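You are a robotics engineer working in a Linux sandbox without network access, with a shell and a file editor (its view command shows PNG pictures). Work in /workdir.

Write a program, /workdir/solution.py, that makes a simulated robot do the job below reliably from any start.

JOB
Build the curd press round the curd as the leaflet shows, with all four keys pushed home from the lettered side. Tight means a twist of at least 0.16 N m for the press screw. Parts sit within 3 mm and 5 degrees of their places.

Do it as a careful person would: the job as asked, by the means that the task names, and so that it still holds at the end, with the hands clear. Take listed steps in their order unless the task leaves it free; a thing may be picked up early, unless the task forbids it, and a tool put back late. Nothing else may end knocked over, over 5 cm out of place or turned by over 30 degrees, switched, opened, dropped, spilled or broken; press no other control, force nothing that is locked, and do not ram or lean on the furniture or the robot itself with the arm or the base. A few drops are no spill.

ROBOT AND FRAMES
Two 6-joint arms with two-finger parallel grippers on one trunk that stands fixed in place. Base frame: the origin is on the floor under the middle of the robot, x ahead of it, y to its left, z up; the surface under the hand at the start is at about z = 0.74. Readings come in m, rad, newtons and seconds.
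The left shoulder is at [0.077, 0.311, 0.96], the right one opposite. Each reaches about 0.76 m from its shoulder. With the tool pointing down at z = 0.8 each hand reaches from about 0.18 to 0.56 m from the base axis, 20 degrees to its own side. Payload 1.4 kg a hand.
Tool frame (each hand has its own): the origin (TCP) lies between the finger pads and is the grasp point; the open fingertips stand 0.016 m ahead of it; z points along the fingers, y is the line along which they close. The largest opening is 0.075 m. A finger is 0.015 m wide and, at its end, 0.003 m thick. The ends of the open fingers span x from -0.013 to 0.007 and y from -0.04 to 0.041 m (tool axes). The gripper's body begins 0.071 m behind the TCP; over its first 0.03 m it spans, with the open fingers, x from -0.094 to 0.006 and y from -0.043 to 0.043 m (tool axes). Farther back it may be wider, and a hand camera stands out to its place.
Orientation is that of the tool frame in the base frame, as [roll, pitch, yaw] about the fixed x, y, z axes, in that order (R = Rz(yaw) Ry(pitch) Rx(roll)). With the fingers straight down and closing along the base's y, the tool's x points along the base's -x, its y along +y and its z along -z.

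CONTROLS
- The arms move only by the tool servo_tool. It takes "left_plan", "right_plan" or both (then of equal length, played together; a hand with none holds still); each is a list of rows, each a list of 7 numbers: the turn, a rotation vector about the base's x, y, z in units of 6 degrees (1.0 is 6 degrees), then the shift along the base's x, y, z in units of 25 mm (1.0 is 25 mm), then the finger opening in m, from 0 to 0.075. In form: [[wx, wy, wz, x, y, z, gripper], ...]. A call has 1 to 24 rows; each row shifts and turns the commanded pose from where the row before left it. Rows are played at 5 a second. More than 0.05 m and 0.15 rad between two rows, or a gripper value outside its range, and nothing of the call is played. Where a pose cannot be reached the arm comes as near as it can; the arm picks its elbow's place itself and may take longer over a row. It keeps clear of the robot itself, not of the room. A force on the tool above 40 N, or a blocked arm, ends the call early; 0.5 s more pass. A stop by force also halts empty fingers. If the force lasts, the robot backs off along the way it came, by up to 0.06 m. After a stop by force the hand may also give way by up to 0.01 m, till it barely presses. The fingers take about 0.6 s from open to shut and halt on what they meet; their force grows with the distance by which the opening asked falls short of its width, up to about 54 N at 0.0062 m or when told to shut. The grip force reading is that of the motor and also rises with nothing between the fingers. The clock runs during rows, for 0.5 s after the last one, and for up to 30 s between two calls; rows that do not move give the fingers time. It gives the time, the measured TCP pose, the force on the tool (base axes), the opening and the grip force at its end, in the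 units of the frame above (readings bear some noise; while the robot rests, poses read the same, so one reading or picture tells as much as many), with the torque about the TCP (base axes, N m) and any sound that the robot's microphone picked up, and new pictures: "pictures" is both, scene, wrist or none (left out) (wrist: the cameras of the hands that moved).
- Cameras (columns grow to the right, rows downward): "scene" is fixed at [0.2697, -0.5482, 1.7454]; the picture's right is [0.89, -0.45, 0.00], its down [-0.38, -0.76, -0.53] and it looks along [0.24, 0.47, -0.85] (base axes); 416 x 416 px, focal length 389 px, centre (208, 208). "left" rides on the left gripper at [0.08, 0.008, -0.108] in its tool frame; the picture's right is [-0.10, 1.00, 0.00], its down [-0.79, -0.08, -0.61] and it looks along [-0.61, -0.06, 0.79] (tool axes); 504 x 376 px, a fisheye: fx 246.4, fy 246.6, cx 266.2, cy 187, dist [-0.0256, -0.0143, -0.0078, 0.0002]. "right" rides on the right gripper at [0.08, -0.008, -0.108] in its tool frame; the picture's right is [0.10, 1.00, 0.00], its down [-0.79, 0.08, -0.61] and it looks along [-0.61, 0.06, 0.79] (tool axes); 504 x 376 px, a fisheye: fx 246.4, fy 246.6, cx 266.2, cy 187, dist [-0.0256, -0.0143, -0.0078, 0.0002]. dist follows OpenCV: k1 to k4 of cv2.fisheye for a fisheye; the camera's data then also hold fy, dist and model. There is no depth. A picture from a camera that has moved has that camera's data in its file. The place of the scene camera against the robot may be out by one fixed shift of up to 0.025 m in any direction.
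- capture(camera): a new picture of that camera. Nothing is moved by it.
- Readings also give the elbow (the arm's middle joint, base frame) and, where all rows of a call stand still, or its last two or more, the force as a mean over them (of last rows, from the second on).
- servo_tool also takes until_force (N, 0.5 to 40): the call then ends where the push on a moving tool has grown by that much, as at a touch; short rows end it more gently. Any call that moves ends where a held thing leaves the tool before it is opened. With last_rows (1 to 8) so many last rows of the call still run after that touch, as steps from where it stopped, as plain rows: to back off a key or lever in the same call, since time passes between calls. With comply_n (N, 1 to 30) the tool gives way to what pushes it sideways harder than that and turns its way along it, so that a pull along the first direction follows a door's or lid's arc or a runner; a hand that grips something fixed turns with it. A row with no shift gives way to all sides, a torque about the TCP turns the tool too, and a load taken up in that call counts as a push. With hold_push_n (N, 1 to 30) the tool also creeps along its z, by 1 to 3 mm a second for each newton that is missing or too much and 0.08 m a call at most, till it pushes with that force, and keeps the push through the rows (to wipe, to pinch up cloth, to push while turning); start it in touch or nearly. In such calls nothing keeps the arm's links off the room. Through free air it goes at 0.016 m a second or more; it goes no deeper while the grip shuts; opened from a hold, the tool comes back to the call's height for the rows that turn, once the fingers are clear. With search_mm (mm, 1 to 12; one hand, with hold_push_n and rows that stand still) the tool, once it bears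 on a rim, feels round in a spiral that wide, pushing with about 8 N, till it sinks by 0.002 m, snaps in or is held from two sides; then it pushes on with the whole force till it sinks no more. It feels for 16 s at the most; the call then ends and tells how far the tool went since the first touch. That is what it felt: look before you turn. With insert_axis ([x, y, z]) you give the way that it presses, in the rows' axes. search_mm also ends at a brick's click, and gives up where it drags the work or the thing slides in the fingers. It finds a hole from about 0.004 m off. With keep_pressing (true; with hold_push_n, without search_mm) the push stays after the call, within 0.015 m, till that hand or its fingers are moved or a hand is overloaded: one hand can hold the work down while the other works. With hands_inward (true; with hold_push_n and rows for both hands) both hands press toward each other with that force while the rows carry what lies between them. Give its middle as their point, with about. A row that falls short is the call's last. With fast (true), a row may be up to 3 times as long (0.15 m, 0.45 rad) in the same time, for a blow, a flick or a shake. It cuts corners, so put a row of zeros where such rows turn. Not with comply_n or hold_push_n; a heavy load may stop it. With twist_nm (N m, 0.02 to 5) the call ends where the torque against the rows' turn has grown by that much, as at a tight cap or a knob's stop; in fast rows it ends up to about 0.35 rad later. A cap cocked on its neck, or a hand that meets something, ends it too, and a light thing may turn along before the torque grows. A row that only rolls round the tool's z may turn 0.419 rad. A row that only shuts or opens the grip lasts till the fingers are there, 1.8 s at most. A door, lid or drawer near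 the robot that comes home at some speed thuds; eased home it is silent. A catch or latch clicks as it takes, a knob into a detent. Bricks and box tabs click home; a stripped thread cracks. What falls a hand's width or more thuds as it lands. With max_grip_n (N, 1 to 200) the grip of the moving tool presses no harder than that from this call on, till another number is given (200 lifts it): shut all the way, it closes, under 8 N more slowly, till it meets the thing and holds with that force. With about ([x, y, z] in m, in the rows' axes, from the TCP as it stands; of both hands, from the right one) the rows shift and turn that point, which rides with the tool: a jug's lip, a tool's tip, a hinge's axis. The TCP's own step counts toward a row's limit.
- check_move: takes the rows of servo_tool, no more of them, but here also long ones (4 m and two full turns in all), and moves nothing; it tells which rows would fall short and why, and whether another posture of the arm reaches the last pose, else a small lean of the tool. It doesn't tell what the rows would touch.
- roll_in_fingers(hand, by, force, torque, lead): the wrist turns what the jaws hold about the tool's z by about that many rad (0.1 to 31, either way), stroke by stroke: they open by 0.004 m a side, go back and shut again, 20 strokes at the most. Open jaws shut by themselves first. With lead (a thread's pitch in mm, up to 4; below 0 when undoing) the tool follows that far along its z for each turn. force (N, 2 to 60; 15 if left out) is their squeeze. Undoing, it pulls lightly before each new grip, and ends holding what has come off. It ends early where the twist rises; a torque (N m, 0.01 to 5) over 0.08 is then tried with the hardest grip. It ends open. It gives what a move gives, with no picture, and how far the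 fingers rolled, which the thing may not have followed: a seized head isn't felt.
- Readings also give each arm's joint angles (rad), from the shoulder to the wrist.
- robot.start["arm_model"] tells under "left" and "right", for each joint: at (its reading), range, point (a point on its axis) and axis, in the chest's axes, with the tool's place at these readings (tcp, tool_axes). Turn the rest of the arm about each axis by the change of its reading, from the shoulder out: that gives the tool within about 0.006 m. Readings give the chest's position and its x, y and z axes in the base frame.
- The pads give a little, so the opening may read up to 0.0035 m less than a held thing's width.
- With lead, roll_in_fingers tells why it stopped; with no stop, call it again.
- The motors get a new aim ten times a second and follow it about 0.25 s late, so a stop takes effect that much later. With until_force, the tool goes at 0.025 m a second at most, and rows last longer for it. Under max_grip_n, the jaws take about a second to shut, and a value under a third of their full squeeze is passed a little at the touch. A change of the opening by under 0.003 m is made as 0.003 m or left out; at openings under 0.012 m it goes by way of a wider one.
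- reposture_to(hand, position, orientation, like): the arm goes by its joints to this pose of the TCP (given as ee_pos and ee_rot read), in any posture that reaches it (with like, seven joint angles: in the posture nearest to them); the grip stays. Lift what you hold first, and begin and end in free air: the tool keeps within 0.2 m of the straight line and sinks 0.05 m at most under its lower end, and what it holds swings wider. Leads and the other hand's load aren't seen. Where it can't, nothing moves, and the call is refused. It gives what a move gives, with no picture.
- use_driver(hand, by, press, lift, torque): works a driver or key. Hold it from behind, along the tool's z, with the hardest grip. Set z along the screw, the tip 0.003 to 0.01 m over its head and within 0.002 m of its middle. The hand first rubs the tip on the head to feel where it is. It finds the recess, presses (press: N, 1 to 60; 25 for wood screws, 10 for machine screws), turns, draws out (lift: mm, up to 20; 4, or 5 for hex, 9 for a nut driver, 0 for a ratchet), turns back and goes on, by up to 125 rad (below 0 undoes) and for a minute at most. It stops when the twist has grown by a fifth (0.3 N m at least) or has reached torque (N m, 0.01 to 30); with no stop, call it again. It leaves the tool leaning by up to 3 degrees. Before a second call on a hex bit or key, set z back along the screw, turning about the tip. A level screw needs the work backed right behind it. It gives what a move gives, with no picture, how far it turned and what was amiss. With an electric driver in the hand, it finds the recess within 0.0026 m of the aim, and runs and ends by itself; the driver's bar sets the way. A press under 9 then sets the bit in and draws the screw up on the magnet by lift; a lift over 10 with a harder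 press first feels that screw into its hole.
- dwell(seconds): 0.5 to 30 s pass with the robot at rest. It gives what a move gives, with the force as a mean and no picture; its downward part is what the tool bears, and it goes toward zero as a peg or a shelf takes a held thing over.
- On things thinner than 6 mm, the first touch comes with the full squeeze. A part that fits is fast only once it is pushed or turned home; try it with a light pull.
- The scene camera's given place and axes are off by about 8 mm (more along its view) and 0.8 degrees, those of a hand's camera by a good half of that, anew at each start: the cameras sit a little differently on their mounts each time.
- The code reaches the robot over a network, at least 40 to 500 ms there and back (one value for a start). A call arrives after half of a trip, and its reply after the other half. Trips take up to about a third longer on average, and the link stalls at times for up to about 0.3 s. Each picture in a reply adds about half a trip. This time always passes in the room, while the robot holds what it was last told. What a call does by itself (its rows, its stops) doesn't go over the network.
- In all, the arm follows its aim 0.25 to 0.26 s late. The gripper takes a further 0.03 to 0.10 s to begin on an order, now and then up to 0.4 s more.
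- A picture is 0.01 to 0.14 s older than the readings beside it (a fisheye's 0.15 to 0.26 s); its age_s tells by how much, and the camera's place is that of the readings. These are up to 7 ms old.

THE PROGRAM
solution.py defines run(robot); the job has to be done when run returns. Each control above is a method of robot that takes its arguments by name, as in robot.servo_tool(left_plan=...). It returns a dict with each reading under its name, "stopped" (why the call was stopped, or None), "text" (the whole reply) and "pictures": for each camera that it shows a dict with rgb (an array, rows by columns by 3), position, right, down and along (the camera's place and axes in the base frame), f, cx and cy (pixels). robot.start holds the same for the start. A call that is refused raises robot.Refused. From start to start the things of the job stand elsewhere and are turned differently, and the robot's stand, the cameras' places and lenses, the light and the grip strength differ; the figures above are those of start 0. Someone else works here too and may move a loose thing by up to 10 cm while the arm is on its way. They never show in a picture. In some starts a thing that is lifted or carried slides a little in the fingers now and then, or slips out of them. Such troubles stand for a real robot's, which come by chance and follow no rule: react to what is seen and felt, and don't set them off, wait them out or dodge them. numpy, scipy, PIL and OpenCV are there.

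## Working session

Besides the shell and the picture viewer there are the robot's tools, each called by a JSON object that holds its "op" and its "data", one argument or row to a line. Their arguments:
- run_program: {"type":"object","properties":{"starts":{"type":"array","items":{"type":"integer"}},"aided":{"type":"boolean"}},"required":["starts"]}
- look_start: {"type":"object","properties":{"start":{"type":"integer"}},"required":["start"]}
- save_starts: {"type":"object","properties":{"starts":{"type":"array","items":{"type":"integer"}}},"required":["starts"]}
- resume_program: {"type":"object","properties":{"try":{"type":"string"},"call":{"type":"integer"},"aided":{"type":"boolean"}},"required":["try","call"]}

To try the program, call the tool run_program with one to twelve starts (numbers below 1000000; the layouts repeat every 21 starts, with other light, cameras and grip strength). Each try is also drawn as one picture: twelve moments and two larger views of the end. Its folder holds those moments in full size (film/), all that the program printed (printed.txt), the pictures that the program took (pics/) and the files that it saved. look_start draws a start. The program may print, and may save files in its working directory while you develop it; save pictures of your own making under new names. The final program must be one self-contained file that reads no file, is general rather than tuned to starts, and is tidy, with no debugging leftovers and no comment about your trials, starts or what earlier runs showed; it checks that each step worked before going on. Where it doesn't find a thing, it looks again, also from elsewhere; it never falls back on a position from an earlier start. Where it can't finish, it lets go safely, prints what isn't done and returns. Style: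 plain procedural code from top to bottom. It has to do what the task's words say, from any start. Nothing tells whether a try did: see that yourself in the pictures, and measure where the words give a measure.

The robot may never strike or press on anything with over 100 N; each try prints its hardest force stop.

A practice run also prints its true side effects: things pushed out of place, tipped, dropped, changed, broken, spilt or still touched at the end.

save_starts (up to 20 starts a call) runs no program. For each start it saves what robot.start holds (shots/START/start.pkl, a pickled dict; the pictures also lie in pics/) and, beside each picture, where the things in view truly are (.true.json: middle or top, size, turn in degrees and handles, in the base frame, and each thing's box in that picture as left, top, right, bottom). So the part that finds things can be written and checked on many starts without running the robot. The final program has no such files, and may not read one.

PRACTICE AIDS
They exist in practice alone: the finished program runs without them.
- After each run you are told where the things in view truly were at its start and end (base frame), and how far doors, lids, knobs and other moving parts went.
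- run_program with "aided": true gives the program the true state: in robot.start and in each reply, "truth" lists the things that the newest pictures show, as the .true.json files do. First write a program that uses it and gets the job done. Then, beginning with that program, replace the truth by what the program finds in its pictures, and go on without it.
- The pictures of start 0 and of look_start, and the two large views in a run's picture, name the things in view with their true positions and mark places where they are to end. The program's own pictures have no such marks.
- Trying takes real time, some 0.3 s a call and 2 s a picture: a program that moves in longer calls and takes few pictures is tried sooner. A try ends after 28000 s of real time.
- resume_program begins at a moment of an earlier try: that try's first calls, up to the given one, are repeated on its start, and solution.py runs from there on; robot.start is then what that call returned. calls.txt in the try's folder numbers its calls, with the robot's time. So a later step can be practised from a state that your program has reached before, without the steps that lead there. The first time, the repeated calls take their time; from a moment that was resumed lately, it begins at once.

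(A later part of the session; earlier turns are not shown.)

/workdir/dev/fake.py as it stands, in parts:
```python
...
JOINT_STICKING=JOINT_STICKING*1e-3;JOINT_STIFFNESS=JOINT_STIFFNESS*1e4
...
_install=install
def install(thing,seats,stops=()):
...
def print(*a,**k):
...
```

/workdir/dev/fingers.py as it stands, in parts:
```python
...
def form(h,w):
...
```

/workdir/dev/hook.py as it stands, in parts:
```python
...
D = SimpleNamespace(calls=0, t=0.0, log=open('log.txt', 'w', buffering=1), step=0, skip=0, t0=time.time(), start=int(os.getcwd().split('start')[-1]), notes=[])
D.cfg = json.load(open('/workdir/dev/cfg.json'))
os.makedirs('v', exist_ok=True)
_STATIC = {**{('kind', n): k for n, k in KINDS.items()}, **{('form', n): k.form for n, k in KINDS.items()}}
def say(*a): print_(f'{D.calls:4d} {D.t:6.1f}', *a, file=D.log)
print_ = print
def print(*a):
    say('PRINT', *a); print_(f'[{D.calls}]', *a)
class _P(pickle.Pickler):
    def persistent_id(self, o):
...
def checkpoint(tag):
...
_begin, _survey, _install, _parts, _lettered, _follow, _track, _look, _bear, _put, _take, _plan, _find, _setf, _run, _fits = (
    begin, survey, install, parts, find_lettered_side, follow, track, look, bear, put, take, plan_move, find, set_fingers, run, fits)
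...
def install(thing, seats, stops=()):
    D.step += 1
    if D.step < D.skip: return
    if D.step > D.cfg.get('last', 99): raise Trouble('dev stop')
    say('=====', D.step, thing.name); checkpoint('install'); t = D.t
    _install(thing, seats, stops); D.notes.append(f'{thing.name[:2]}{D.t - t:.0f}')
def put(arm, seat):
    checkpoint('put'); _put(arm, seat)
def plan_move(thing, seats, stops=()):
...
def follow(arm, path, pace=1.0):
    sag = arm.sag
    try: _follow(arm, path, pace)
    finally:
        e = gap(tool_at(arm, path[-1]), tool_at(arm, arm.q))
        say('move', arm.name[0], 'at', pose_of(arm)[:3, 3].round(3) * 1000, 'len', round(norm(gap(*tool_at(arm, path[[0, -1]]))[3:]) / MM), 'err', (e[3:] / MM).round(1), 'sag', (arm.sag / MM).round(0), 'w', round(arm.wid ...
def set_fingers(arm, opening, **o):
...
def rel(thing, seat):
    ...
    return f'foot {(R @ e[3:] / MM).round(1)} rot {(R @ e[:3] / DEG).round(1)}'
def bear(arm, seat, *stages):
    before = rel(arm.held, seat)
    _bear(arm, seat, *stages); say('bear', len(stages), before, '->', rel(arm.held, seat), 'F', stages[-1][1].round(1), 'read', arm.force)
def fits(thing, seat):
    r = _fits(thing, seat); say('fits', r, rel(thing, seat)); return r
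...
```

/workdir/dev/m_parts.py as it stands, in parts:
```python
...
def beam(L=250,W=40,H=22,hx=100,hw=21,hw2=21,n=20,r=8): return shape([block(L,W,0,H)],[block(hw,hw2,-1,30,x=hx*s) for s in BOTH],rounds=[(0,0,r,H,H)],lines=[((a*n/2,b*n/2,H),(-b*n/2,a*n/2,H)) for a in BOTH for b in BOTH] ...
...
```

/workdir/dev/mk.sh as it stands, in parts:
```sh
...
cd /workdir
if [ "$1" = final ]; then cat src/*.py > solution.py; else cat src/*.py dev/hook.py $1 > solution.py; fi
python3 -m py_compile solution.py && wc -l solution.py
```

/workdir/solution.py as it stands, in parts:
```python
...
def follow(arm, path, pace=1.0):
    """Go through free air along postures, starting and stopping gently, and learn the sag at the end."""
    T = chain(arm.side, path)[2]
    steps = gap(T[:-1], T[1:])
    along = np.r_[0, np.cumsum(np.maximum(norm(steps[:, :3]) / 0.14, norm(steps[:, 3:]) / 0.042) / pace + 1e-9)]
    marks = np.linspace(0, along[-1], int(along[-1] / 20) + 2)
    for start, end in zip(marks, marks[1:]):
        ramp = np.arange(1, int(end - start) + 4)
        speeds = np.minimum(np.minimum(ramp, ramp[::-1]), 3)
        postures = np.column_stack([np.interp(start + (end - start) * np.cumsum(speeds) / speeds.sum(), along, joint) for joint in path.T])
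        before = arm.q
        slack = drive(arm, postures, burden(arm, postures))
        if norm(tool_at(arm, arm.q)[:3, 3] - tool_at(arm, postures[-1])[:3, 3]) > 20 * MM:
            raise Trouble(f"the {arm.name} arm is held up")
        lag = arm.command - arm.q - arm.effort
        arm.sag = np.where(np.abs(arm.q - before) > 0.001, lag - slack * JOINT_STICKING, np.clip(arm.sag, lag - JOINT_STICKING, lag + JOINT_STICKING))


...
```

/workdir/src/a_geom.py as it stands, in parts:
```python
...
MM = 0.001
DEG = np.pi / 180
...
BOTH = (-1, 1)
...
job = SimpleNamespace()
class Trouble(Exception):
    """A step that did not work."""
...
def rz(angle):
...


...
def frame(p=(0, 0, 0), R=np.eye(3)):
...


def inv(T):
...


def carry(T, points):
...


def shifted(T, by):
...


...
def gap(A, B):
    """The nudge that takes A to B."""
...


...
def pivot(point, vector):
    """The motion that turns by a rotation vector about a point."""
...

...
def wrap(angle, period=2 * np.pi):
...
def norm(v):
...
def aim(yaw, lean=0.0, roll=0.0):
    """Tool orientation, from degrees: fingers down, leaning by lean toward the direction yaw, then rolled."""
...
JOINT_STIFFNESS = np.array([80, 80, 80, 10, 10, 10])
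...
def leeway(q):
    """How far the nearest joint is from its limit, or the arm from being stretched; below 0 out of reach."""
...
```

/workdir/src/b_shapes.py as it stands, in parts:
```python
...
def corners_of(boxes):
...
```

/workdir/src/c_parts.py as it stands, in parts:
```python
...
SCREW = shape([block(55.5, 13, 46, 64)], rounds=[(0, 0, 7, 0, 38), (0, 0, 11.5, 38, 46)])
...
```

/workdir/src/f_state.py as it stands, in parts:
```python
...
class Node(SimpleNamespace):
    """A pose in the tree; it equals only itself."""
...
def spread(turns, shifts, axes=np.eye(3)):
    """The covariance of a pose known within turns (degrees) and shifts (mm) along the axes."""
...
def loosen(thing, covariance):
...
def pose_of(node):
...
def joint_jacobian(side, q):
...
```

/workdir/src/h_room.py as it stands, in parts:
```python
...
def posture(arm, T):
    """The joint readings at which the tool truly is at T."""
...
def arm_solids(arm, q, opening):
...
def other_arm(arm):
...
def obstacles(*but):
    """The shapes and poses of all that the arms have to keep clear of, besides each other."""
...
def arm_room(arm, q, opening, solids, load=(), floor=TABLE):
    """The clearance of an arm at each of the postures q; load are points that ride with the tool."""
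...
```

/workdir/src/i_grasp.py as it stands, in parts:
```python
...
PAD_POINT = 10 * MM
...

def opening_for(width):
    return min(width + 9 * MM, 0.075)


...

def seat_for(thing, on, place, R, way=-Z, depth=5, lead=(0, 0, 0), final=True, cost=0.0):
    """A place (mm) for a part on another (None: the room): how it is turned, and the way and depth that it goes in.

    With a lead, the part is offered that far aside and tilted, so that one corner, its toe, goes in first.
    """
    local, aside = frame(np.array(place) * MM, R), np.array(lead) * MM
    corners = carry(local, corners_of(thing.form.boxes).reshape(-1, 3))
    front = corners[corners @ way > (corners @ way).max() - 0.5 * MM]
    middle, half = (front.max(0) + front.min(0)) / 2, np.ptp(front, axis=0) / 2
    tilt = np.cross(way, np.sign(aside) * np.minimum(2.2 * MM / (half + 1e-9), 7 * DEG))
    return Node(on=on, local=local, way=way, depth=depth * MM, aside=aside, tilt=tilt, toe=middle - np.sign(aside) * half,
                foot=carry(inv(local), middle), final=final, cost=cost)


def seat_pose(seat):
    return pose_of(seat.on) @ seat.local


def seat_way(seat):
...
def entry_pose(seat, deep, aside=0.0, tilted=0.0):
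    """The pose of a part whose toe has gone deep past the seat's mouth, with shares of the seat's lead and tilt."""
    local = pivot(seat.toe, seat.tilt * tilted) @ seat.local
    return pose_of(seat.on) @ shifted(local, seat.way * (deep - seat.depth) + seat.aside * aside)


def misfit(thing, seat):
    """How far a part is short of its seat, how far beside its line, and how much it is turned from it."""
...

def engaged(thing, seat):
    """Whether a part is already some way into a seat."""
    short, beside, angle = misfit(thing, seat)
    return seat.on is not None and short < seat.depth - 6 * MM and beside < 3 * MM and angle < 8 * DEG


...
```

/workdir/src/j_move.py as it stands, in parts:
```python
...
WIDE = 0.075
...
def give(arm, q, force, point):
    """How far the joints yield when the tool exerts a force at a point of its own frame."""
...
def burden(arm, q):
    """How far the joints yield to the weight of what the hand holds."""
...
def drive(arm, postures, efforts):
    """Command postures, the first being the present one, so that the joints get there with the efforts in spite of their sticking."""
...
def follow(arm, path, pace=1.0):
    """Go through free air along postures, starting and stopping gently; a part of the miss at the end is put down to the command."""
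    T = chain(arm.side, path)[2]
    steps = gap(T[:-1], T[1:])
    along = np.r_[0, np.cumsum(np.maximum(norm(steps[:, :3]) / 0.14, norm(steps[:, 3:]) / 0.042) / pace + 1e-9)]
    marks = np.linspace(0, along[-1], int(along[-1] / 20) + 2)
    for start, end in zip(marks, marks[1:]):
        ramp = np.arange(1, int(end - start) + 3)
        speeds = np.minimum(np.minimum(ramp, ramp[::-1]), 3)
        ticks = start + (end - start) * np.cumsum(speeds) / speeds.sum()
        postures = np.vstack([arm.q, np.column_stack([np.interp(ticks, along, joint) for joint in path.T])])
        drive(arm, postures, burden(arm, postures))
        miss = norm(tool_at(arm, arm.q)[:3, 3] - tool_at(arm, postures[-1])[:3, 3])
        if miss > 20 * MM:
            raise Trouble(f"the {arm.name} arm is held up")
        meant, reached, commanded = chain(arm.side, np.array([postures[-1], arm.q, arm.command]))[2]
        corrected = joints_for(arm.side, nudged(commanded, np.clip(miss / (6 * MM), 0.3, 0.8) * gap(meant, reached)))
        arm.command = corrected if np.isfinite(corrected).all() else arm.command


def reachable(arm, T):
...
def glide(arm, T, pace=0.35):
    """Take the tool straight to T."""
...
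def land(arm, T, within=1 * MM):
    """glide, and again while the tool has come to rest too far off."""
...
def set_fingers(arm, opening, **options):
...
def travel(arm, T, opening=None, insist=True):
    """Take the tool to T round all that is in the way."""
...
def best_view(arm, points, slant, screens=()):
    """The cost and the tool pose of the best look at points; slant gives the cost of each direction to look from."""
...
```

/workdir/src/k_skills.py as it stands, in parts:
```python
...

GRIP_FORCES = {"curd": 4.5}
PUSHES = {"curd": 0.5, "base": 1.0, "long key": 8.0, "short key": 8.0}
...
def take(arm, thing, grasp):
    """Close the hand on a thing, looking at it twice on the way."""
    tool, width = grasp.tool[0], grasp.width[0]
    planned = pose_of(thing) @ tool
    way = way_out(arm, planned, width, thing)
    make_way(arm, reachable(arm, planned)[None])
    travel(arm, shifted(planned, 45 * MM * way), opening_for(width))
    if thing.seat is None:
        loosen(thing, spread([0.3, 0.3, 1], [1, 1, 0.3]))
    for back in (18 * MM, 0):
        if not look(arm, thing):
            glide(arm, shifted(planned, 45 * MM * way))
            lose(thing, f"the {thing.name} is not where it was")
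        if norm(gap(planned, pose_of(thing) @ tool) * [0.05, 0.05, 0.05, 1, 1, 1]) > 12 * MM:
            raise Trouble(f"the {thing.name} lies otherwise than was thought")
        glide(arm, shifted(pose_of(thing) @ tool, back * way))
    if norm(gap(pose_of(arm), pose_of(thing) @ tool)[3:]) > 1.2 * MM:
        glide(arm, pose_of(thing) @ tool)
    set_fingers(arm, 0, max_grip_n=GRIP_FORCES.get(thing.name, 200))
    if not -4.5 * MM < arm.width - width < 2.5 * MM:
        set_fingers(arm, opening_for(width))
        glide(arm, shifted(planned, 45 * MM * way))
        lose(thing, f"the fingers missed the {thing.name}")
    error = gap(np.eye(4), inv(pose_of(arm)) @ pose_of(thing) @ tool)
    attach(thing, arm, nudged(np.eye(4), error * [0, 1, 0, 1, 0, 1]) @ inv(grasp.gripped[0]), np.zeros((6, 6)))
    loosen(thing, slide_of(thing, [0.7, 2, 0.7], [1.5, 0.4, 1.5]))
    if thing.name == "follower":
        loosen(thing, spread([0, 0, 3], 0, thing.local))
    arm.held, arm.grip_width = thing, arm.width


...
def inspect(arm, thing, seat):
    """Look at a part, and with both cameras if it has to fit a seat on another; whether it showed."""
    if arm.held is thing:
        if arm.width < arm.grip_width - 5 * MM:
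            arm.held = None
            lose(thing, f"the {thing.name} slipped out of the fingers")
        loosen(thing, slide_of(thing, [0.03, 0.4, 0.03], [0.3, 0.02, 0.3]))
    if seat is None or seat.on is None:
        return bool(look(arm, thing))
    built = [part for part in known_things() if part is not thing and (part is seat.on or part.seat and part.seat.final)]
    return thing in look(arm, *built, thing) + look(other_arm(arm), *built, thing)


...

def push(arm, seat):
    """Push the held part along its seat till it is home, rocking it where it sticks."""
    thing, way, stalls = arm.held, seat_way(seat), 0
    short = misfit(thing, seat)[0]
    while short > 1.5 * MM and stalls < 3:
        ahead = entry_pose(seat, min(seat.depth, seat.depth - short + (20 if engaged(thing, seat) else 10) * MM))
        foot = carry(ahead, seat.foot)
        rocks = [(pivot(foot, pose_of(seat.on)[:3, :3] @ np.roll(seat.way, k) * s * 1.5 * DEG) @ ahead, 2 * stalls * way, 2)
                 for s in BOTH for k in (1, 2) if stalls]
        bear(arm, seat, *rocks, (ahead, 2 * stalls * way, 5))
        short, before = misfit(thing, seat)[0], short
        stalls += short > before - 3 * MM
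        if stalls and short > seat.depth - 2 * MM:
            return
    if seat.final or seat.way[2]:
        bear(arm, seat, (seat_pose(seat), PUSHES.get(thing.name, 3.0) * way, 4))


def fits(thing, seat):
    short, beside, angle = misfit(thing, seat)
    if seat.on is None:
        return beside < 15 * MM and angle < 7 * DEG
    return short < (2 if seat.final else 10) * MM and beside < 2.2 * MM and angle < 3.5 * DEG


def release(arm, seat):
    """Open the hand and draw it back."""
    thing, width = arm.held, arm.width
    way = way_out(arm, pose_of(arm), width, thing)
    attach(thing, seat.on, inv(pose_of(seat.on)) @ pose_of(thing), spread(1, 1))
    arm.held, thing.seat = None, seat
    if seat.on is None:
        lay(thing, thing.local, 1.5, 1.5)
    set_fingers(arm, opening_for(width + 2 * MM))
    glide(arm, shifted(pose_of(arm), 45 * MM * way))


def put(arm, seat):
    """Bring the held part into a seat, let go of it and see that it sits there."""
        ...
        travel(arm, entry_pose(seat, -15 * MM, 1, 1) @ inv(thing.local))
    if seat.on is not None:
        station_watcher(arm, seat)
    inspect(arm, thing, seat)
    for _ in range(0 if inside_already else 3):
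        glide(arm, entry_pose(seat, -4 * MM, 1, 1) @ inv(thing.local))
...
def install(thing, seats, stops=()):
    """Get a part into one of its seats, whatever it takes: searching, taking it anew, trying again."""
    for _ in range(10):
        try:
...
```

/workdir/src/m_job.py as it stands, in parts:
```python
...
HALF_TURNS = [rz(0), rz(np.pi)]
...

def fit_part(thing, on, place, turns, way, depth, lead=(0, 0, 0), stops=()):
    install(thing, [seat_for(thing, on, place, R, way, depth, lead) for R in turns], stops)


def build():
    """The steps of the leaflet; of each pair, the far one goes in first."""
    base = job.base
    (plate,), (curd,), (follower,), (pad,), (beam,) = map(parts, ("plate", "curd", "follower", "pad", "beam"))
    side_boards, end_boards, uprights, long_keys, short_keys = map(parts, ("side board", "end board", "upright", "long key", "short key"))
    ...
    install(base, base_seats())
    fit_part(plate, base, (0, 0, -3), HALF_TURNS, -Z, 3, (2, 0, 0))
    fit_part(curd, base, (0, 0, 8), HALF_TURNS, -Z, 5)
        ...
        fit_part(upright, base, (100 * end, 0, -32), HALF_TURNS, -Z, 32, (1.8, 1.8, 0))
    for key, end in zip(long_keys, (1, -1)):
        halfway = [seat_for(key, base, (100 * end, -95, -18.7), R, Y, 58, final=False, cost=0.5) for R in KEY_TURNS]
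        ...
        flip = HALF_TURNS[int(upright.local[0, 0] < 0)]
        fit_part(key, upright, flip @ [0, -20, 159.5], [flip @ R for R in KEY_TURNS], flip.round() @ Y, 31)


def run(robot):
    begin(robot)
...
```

```bash
cd /workdir; python3 - <<'E'
def sub(f,a,b):
    s=open(f).read(); assert s.count(a)==1,(f,a,s.count(a)); open(f,'w').write(s.replace(a,b))
def cut(f,a,b,new):
    s=open(f).read(); i=s.index(a); j=s.index(b,i) if b else len(s); open(f,'w').write(s[:i]+new+s[j:])
sub('src/j_move.py','int(end - start) + 3)','int(end - start) + 4)')
cut('src/i_grasp.py','def seat_for(','def seat_pose(','''def seat_for(thing, on, place, R, way=-Z, depth=5, lead=(0, 0, 0), slant=7, shove=3.5, final=True, cost=0.0):
    """A place (mm) for a part on another (None: the room): how it is turned, and the way and depth that it goes in.

    With a lead, the part is offered that far aside and tilted by up to slant degrees, so that one corner,
    its toe, goes in first; the toe is then shoved into the seat's corner with so many newtons each way.
    """
    local, aside = frame(np.array(place) * MM, R), np.array(lead) * MM
    corners = carry(local, corners_of(thing.form.boxes).reshape(-1, 3))
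    front = corners[corners @ way > (corners @ way).max() - 0.5 * MM]
    middle, half = (front.max(0) + front.min(0)) / 2, np.ptp(front, axis=0) / 2
    tilt = np.cross(way, np.sign(aside) * np.minimum(2.5 * MM / (half + 1e-9), slant * DEG))
    return Node(on=on, local=local, way=way, depth=depth * MM, aside=aside, tilt=tilt, shove=-shove * np.sign(aside), final=final, cost=cost,
                toe=carry(inv(local), middle - np.sign(aside) * half), foot=carry(inv(local), middle), sole=carry(inv(local), front))


''')
sub('src/i_grasp.py','pivot(seat.toe, seat.tilt * tilted) @ seat.local','pivot(carry(seat.local, seat.toe), seat.tilt * tilted) @ seat.local')
sub('src/i_grasp.py','def engaged(','''def sunk(thing, seat, point):
    """How far a point of a part's sole has gone past the mouth of its seat."""
    return seat.depth - (carry(seat_pose(seat), point) - carry(pose_of(thing), point)) @ seat_way(seat)


def engaged(''')
f='src/k_skills.py'
sub(f,'GRIP_FORCES = {"curd": 4.5}','GRIP_FORCES = {"curd": 3.5}\nSQUASHES = {"curd": 10 * MM}')
sub(f,'''    for back in (18 * MM, 0):
''','''    for back, move in ((18 * MM, glide), (0, land)):
''')
sub(f,'''        glide(arm, shifted(pose_of(thing) @ tool, back * way))
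    if norm(gap(pose_of(arm), pose_of(thing) @ tool)[3:]) > 1.2 * MM:
        glide(arm, pose_of(thing) @ tool)
''','''        move(arm, shifted(pose_of(thing) @ tool, back * way))
''')
sub(f,'if not -4.5 * MM < arm.width - width < 2.5 * MM:','if not -SQUASHES.get(thing.name, 4.5 * MM) < arm.width - width < 2.5 * MM:')
sub(f,'arm.held, arm.grip_width = thing, arm.width','arm.held, arm.grip_width = thing, width')
sub(f,'if arm.width < arm.grip_width - 5 * MM:','if arm.width < 0.55 * arm.grip_width:')
cut(f,'def bear(','def push(','''def bear(arm, point, *stages):
    """Move the held part through stages, each a pose for it, a force that it exerts at a point and a number of rows."""
    point = carry(arm.held.local, point)
    postures, efforts = [arm.q], [arm.command - arm.slack * JOINT_STICKING - arm.q]
    for T, force, rows in stages:
        q = reachable(arm, T @ inv(arm.held.local))
        postures.extend(np.linspace(postures[-1], q, rows + 1)[1:])
        efforts.extend(np.linspace(efforts[-1], give(arm, q, force, point) + burden(arm, q), rows + 1)[1:])
    drive(arm, np.array(postures), np.array(efforts))


def enter(arm, seat):
    """Set the part's toe into the mouth of its seat, slide it into the corner and right it there; whether the corner caught it."""
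    thing, way, shove = arm.held, seat_way(seat), pose_of(seat.on)[:3, :3] @ seat.shove
    bear(arm, seat.toe, (entry_pose(seat, 2 * MM, 1, 1), 1.0 * way, 5))
    deep = sunk(thing, seat, seat.toe)
    bear(arm, seat.toe, (entry_pose(seat, deep, 0, 1), 1.3 * way + shove, 7))
    if np.max((carry(pose_of(thing), seat.toe) - carry(seat_pose(seat), seat.toe)) @ pose_of(seat.on)[:3, :3] * np.sign(seat.shove)) > 3.5 * MM:
        return False
    deep = sunk(thing, seat, seat.toe)
    bear(arm, seat.foot, (entry_pose(seat, deep + 0.5 * MM), 2.5 * way + shove, 7), (entry_pose(seat, min(seat.depth, deep + 4 * MM)), 2.5 * way, 5))
    return True


''')
sub(f,'bear(arm, seat, *rocks, (ahead','bear(arm, seat.foot, *rocks, (ahead')
sub(f,'bear(arm, seat, (seat_pose(seat), PUSHES','bear(arm, seat.foot, (seat_pose(seat), PUSHES')
sub(f,'''    return short < (2 if seat.final else 10) * MM and beside''','''    short = seat.depth - sunk(thing, seat, seat.sole).min()
    return short < (2.2 if seat.final else 10) * MM and beside''')
sub(f,'''    short, beside, angle = misfit(thing, seat)
    if seat.on is None:''','''    _, beside, angle = misfit(thing, seat)
    if seat.on is None:''')
sub(f,'thing, width = arm.held, arm.width\n    way = way_out','thing, width = arm.held, arm.grip_width\n    way = way_out')
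sub(f,'opening_for(width + 2 * MM)','opening_for(width)')
cut(f,'    for _ in range(0 if inside_already else 3):','    if seat.on is not None:\n        loosen(job.base','''    hover = entry_pose(seat, -4 * MM, 1, 1)
    for _ in range(0 if inside_already else 3):
        land(arm, hover @ inv(thing.local))
        if seat.on is None:
            break
        inspect(arm, thing, seat)
        hover = entry_pose(seat, -4 * MM, 1, 1)
        if norm(np.cross(carry(pose_of(thing), seat.toe) - carry(hover, seat.toe), seat_way(seat))) < 1.2 * MM:
            break
    start = sunk(thing, seat, seat.foot)
    if inside_already or not seat.aside.any() or enter(arm, seat):
        push(arm, seat)
    bear(arm, seat.foot, (pose_of(thing), np.zeros(3), 3))
''')
sub(f,'for _ in range(10):','for _ in range(TRIES):')
sub(f,'GRIP_FORCES =','TRIES = 10\nGRIP_FORCES =')
f='src/m_job.py'
cut(f,'def fit_part(','def build(','''def fit_part(thing, on, place, turns, way, depth, *entry, stops=(), **more):
    install(thing, [seat_for(thing, on, place, R, way, depth, *entry, **more) for R in turns], stops)


''')
cut(f,'    fit_part(plate','    for key, end in','''    fit_part(plate, base, (0, 0, -3), HALF_TURNS, -Z, 3, (3, 0, 0))
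    fit_part(curd, base, (0, 0, 8), HALF_TURNS, -Z, 5)
    for board, side, R in zip(side_boards, BOTH, HALF_TURNS):
        fit_part(board, base, (0, 37.4 * side, -12), [R], -Z, 12, (3, 2.5 * side, 0), slant=4, shove=3)
    for board, end in zip(end_boards, (1, -1)):
        fit_part(board, base, (50 * end, 0, 0), HALF_TURNS, -Z, 62, (2.5 * end, -2.5, 0), shove=2.5)
    fit_part(follower, base, (0, 0, 48), HALF_TURNS, -Z, 14, (3, -3, 0), shove=2.5)
    fit_part(pad, follower, (0, 0, 23), [rz(k * np.pi / 2) for k in range(4)], -Z, 8, follower.local[:3, :3].T.round() @ [2.5, 0, 0], shove=2.5)
    for upright, end in zip(uprights, (1, -1)):
        fit_part(upright, base, (100 * end, 0, -32), HALF_TURNS, -Z, 32, (3, 3, 0), shove=2.5)
''')
sub(f,'(plate,), (curd,), (follower,), (pad,), (beam,) = map(parts, ("plate", "curd", "follower", "pad", "beam"))','(plate,), (curd,), (follower,), (pad,), (beam,), (screw,) = map(parts, ("plate", "curd", "follower", "pad", "beam", "screw"))')
sub(f,'''flip.round() @ Y, 31)
''','''flip.round() @ Y, 31)
    fit_part(screw, beam, (0, 0, 16), [rz(k * np.pi / 4) for k in range(8)], -Z, 6, beam.local[:3, :3].T.round() @ [2, 0, 0], shove=2, final=False)
    tighten(screw, beam)
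''')
open('src/l_screw.py','w').write('''

# ---------------------------------------------------------------- turning the screw

HANDLE = 58 * MM * Z
FORK = 16 * MM
PLAY = 15 * DEG


def fork_pose(screw, R):
    return frame(carry(pose_of(screw), HANDLE), R) @ frame(-PAD_POINT * Z)


def plan_strokes(screw, drop):
    """The arm, and its tool's orientation at the start of a stroke, that leave most room to roll half a turn round the handle."""
    options, solids = [], obstacles(screw)
    for arm, lean, swing in itertools.product(job.arms, range(10, 36, 5), (-20, 0, 20)):
        outward = pose_of(screw)[:3, 3] - pose_of(arm.parent)[:3, 3]
        R = aim(np.arctan2(outward[1], outward[0]) / DEG + swing, lean) @ rz(np.arange(-140, 141, 10) * DEG)
        q = posture(arm, np.array([shifted(fork_pose(screw, R), height * Z) for height in (10 * MM, -drop)]))
        free = leeway(q).min(0)
        marks = np.full(len(R), -np.inf)
        marks[free > 0.02] = np.minimum(free[free > 0.02] / 0.15, 1) + np.minimum(arm_room(arm, q[1, free > 0.02], WIDE, solids) / (5 * MM), 1)
        options += [(marks[k:k + 21].min() - lean / 30, arm, R[k]) for k in range(len(R) - 20)]
    mark, arm, R = max(options, key=lambda option: option[0])
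    if not np.isfinite(mark):
        raise Trouble("no hand can turn the screw")
    return arm, R


def handle_roll(screw, R):
    """The roll from R, within half a turn, at which the fingers lie along the screw's handle."""
    along = R.T @ pose_of(screw)[:3, 0]
    return wrap(np.arctan2(along[1], along[0]) - 80 * DEG, np.pi) + 80 * DEG


def twist_on(arm):
    """The torque about the downward axis that the tool exerts, from how far the joints lag."""
    torques = (arm.command - arm.slack * JOINT_STICKING - arm.q) * JOINT_STIFFNESS
    J = joint_jacobian(arm.side, arm.q)
    basis = J.T @ np.eye(6)[:, 2:] / (JOINT_STIFFNESS * (JOINT_STICKING + 0.002))[:, None]
    return -np.linalg.lstsq(basis, torques / (JOINT_STIFFNESS * (JOINT_STICKING + 0.002)), rcond=None)[0][0]


def roll(arm, screw, R, start, end, opening):
    """Set the fingers and roll the tool about the handle."""
    arm.opening = opening
    angles = np.r_[[start] * 2 * (abs(opening - arm.width) > 5 * MM), np.linspace(start, end, int(abs(end - start) / 0.145) + 2)]
    postures = np.vstack([arm.q, reachable(arm, fork_pose(screw, R @ rz(angles)))])
    drive(arm, postures, 0 * postures)


def tighten(screw, beam):
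    def height():
        return (inv(pose_of(job.base)) @ pose_of(screw))[2, 3] - 90 * MM

    arm, R = plan_strokes(screw, height() + 4 * MM)
    watcher = other_arm(arm)
    start = handle_roll(screw, R)
    T = fork_pose(screw, R @ rz(start))
    travel(arm, shifted(T, 35 * MM * Z), 40 * MM)
    screens = [part for q in posture(arm, fork_pose(screw, R @ rz(np.arange(0, 3.6, 0.5)))) for part in arm_solids(arm, q, WIDE)]
    _, view = best_view(watcher, carry(pose_of(screw), SCREW.points[::20]), lambda ways: 2 * np.abs(ways[:, 2] - 0.3), screens)
    if view is not None:
        travel(watcher, view, WIDE, insist=False)
    inspect(arm, screw, screw.seat)
    start = handle_roll(screw, R)
    land(arm, fork_pose(screw, R @ rz(start)))
    for _ in range(30):
        at = start
        for _ in range(12):
            end = min(at + (np.pi + 2 * PLAY if height() > 3 * MM else 25 * DEG), np.pi + PLAY)
            roll(arm, screw, R, at, end, FORK)
            at, twist = end, twist_on(arm)
            print("twist", round(end / DEG), round(twist, 3), arm.torque, round(arm.width / MM, 1))
            if twist > 0.25 or end > np.pi:
                break
        turned = max(at - PLAY - start, 0)
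        screw.local = screw.local @ frame(-turned / (2 * np.pi) * 4 * MM * Z, rz(-turned))
        loosen(screw, spread([0.3, 0.3, 8], [0.2, 0.2, 1]))
        roll(arm, screw, R, at, at - PLAY, FORK)
        if twist > 0.25:
            break
        roll(arm, screw, R, at - PLAY, 0, WIDE)
        inspect(arm, screw, screw.seat)
        start = handle_roll(screw, R)
        print("height", round(height() / MM, 1), "handle", round(start / DEG))
        if height() < -4 * MM:
            break
        if abs(start) > 8 * DEG:
            roll(arm, screw, R, 0, start, WIDE)
    set_fingers(arm, 40 * MM)
    glide(arm, shifted(pose_of(arm), 30 * MM * Z))
''')
f='dev/hook.py'
sub(f,"    sag = arm.sag\n","")
sub(f,"'sag', (arm.sag / MM).round(0), ","")
cut(f,"def bear(","def fits(",'''def bear(arm, point, *stages):
    _bear(arm, point, *stages); seat = D.seat
    toe = pose_of(seat.on)[:3, :3].T @ (carry(pose_of(arm.held), seat.toe) - carry(seat_pose(seat), seat.toe)) / MM
    say('bear', len(stages), rel(arm.held, seat), f'toe {toe.round(1)}' * bool(point is seat.toe), 'F', (pose_of(seat.on)[:3, :3].T @ stages[-1][1]).round(1))
''')
sub(f,"checkpoint('put'); _put(arm, seat)","checkpoint('put'); D.seat = seat; _put(arm, seat)")
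sub(f,"    if D.step > D.cfg.get('last', 99): raise Trouble('dev stop')\n","""    lo, hi = D.cfg.get('steps', {}).get(str(D.start), [1, 99])
    if D.step > hi: raise Trouble('dev stop')
    if 1 < D.step < lo: return
""")
sub(f,"os.makedirs('v', exist_ok=True)","os.makedirs('v', exist_ok=True); TRIES = D.cfg.get('tries', 10)")
sub(f,"    _install(thing, seats, stops); D.notes.append(f'{thing.name[:2]}{D.t - t:.0f}')","""    try: _install(thing, seats, stops)
    finally: D.notes.append(f'{thing.name[:2]}{D.t - t:.0f}')""")
sub(f,"    say('PRINT', *a); print_(f'[{D.calls}]', *a)","    say('PRINT', *a)\n    if 'not finished' in str(a[0]): print_(f'[{D.calls}]', *a)")
open('dev/hook.py','a').write('''_tighten = tighten
def tighten(screw, beam):
    D.step += 1; say('=====', D.step, 'tighten'); checkpoint('tighten'); _tighten(screw, beam)
''')
E
cat dev/study.py | head -40; timeout 550 python3 dev/fake.py 0 2>&1 | tail -20 | cut -c1-900
```

```text
exec(open('/workdir/dev/det.py').read().split('def detect_all')[0])
def world(s):
    S=survey(s);fresh(S[0]);job.trays=[];by={}
    for n,T,tilt in truth_poses(S):
        t=add_thing(NAME[n]);t.local=T;t.tilt=tilt;by.setdefault(t.name,[]).append(t)
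        if 'tray' in t.name: job.trays.append(t)
    for t in job.things:
        if t.name in('curd','plate','follower','beam') and t.tilt>2: t.local=settled(t,t.local)[0]
        if 'key' in t.name: t.local=frame(carry(t.local,middle_of(t.form)),job.trays[1].local[:3,:3]@rz(-np.pi/2))@frame(-middle_of(t.form))
    return by
H2=[rz(0),rz(np.pi)];H4=[rz(k*np.pi/2) for k in range(4)];K4=[ry(k*np.pi/2) for k in range(4)]
def steps(by):
    o=lambda n:sorted(by[n],key=lambda t:t.local[0,3]) if n in by else []
    L=[(by['plate'][0],[((0,0,-3),R) for R in H2],-Z,3),(by['curd'][0],[((0,0,8),R) for R in H2],-Z,5)]
    L+=[(o('side board')[0],[((0,-37.4,-12),H2[0])],-Z,12),(o('side board')[1],[((0,37.4,-12),H2[1])],-Z,12)]
    L+=[(t,[((50*s,0,0),R) for R in H2],-Z,62) for t,s in zip(o('end board'),(1,-1))]
    L+=[(by['follower'][0],[((0,0,48),R) for R in H2],-Z,14)]
    L+=[(t,[((0,0,71),rz(a)) for a in np.arange(0,6.28,np.pi/2)],-Z,8) for t in o('pad')]
    L+=[(t,[((100*s,0,-32),R) for R in H2],-Z,32) for t,s in zip(o('upright'),(1,-1))]
    for t,s in zip(o('long key'),(1,-1)):
        L+=[(t,[((100*s,-65-30,-18.7),R) for R in K4],Y,58),(t,[((100*s,-65,-18.7),R) for R in K4],Y,15)]
    L+=[(by['beam'][0],[((0,0,100.5),R) for R in H2],-Z,46)]
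    L+=[(t,[((100*s,-20,127.5),R) for R in K4],Y,31) for t,s in zip(o('short key'),(1,-1))]
    return L
def trial(s,x,y,yaw,only=None,verbose=False):
    by=world(s);base=by['base'][0];out=[]
    for dy in sorted(np.arange(-.1,.1,.005),key=abs):
        B=frame([x,y+dy,.785],rz(yaw*DEG))
        if clearance(carry(B,BASE.points[::5])[None]+.005*Z,0,[(t.form,t.local) for t in job.things if t is not base],.03)[0]>.0049 and clearance(carry(B,BASE.points[::5])[None]+.02*Z,0,[(t.form,shifted(t.local,.015*Z)) for t in job.things if t is not base],.03)[0]>.015: break
    base.local=B;out.append(f'y{B[1,3]:.3f}')
    for t,places,way,depth in steps(by):
        seats=[seat_on(base,p,R,way,depth) for p,R in places]
        msg=t.name[:2]
        for _ in range(3*(only is None or t.name in only)):
            try: P=plan_move(t,seats)
            except Trouble: msg+='X';break
            msg+=f'{P.arm.name[0].upper()}{abs(P.mark):.1f}'
            if verbose:
                T0=t.local@P.grasp.tool[0];T1=seat_pose(P.seat)@P.grasp.gripped[0]
                print(t.name,round(P.mark,2),'pt',np.round(carry(P.grasp.gripped[0],PAD_POINT*Z)/MM),'lean',round(np.arccos(-T0[2,2])/DEG),round(np.arccos(-T1[2,2])/DEG),'camlow',T0[2,0]<0,T1[2,0]<0,T1[:3,3],posture(P.arm,T1).round(2))
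Traceback (most recent call last):
  File "/workdir/dev/fake.py", line 57, in <module>
    build()
    ~~~~~^^
  File "/workdir/src/m_job.py", line 87, in build
    (plate,), (curd,), (follower,), (pad,), (beam,), (screw,) = map(parts, ("plate", "curd", "follower", "pad", "beam", "screw"))
                                                     ^^^^^^^^
ValueError: not enough values to unpack (expected 1, got 0)
```

```bash
cd /workdir && ls && wc -l src/*.py dev/*.py && cat dev/mk.sh && cat dev/cfg.json
```

```text
__pycache__
dev
pics
runs
shots
solution.py
src
start0
tmp
   181 src/a_geom.py
   109 src/b_shapes.py
    64 src/c_parts.py
   223 src/d_vision.py
    25 src/e_hand.py
   212 src/f_state.py
   289 src/g_find.py
   129 src/h_room.py
   208 src/i_grasp.py
   208 src/j_move.py
   208 src/k_skills.py
    93 src/l_screw.py
   120 src/m_job.py
    25 dev/calib0.py
    41 dev/calib1.py
    39 dev/calib2.py
    31 dev/calib3.py
    22 dev/cam.py
    25 dev/close0.py
    24 dev/colours.py
    32 dev/det.py
    64 dev/exp1.py
    30 dev/exp2.py
    38 dev/exp3.py
    26 dev/exp4.py
    58 dev/fake.py
    55 dev/fingers.py
   118 dev/hook.py
    43 dev/kin.py
    29 dev/lib0.py
    18 dev/m_base.py
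    54 dev/m_parts.py
    13 dev/sheet.py
    57 dev/study.py
    59 dev/t.py
    29 dev/truth.py
     3 dev/x1.py
     4 dev/x2.py
    15 dev/x3.py
    12 dev/x4.py
     5 dev/x5.py
    18 dev/x6.py
    11 dev/x7.py
     9 dev/x8.py
    26 dev/x9.py
  3102 total
#!/bin/bash
# dev/mk.sh [final]
cd /workdir
if [ "$1" = final ]; then cat src/*.py > solution.py; else cat src/*.py dev/hook.py $1 > solution.py; fi
python3 -m py_compile solution.py && wc -l solution.py
{"last":4}
```

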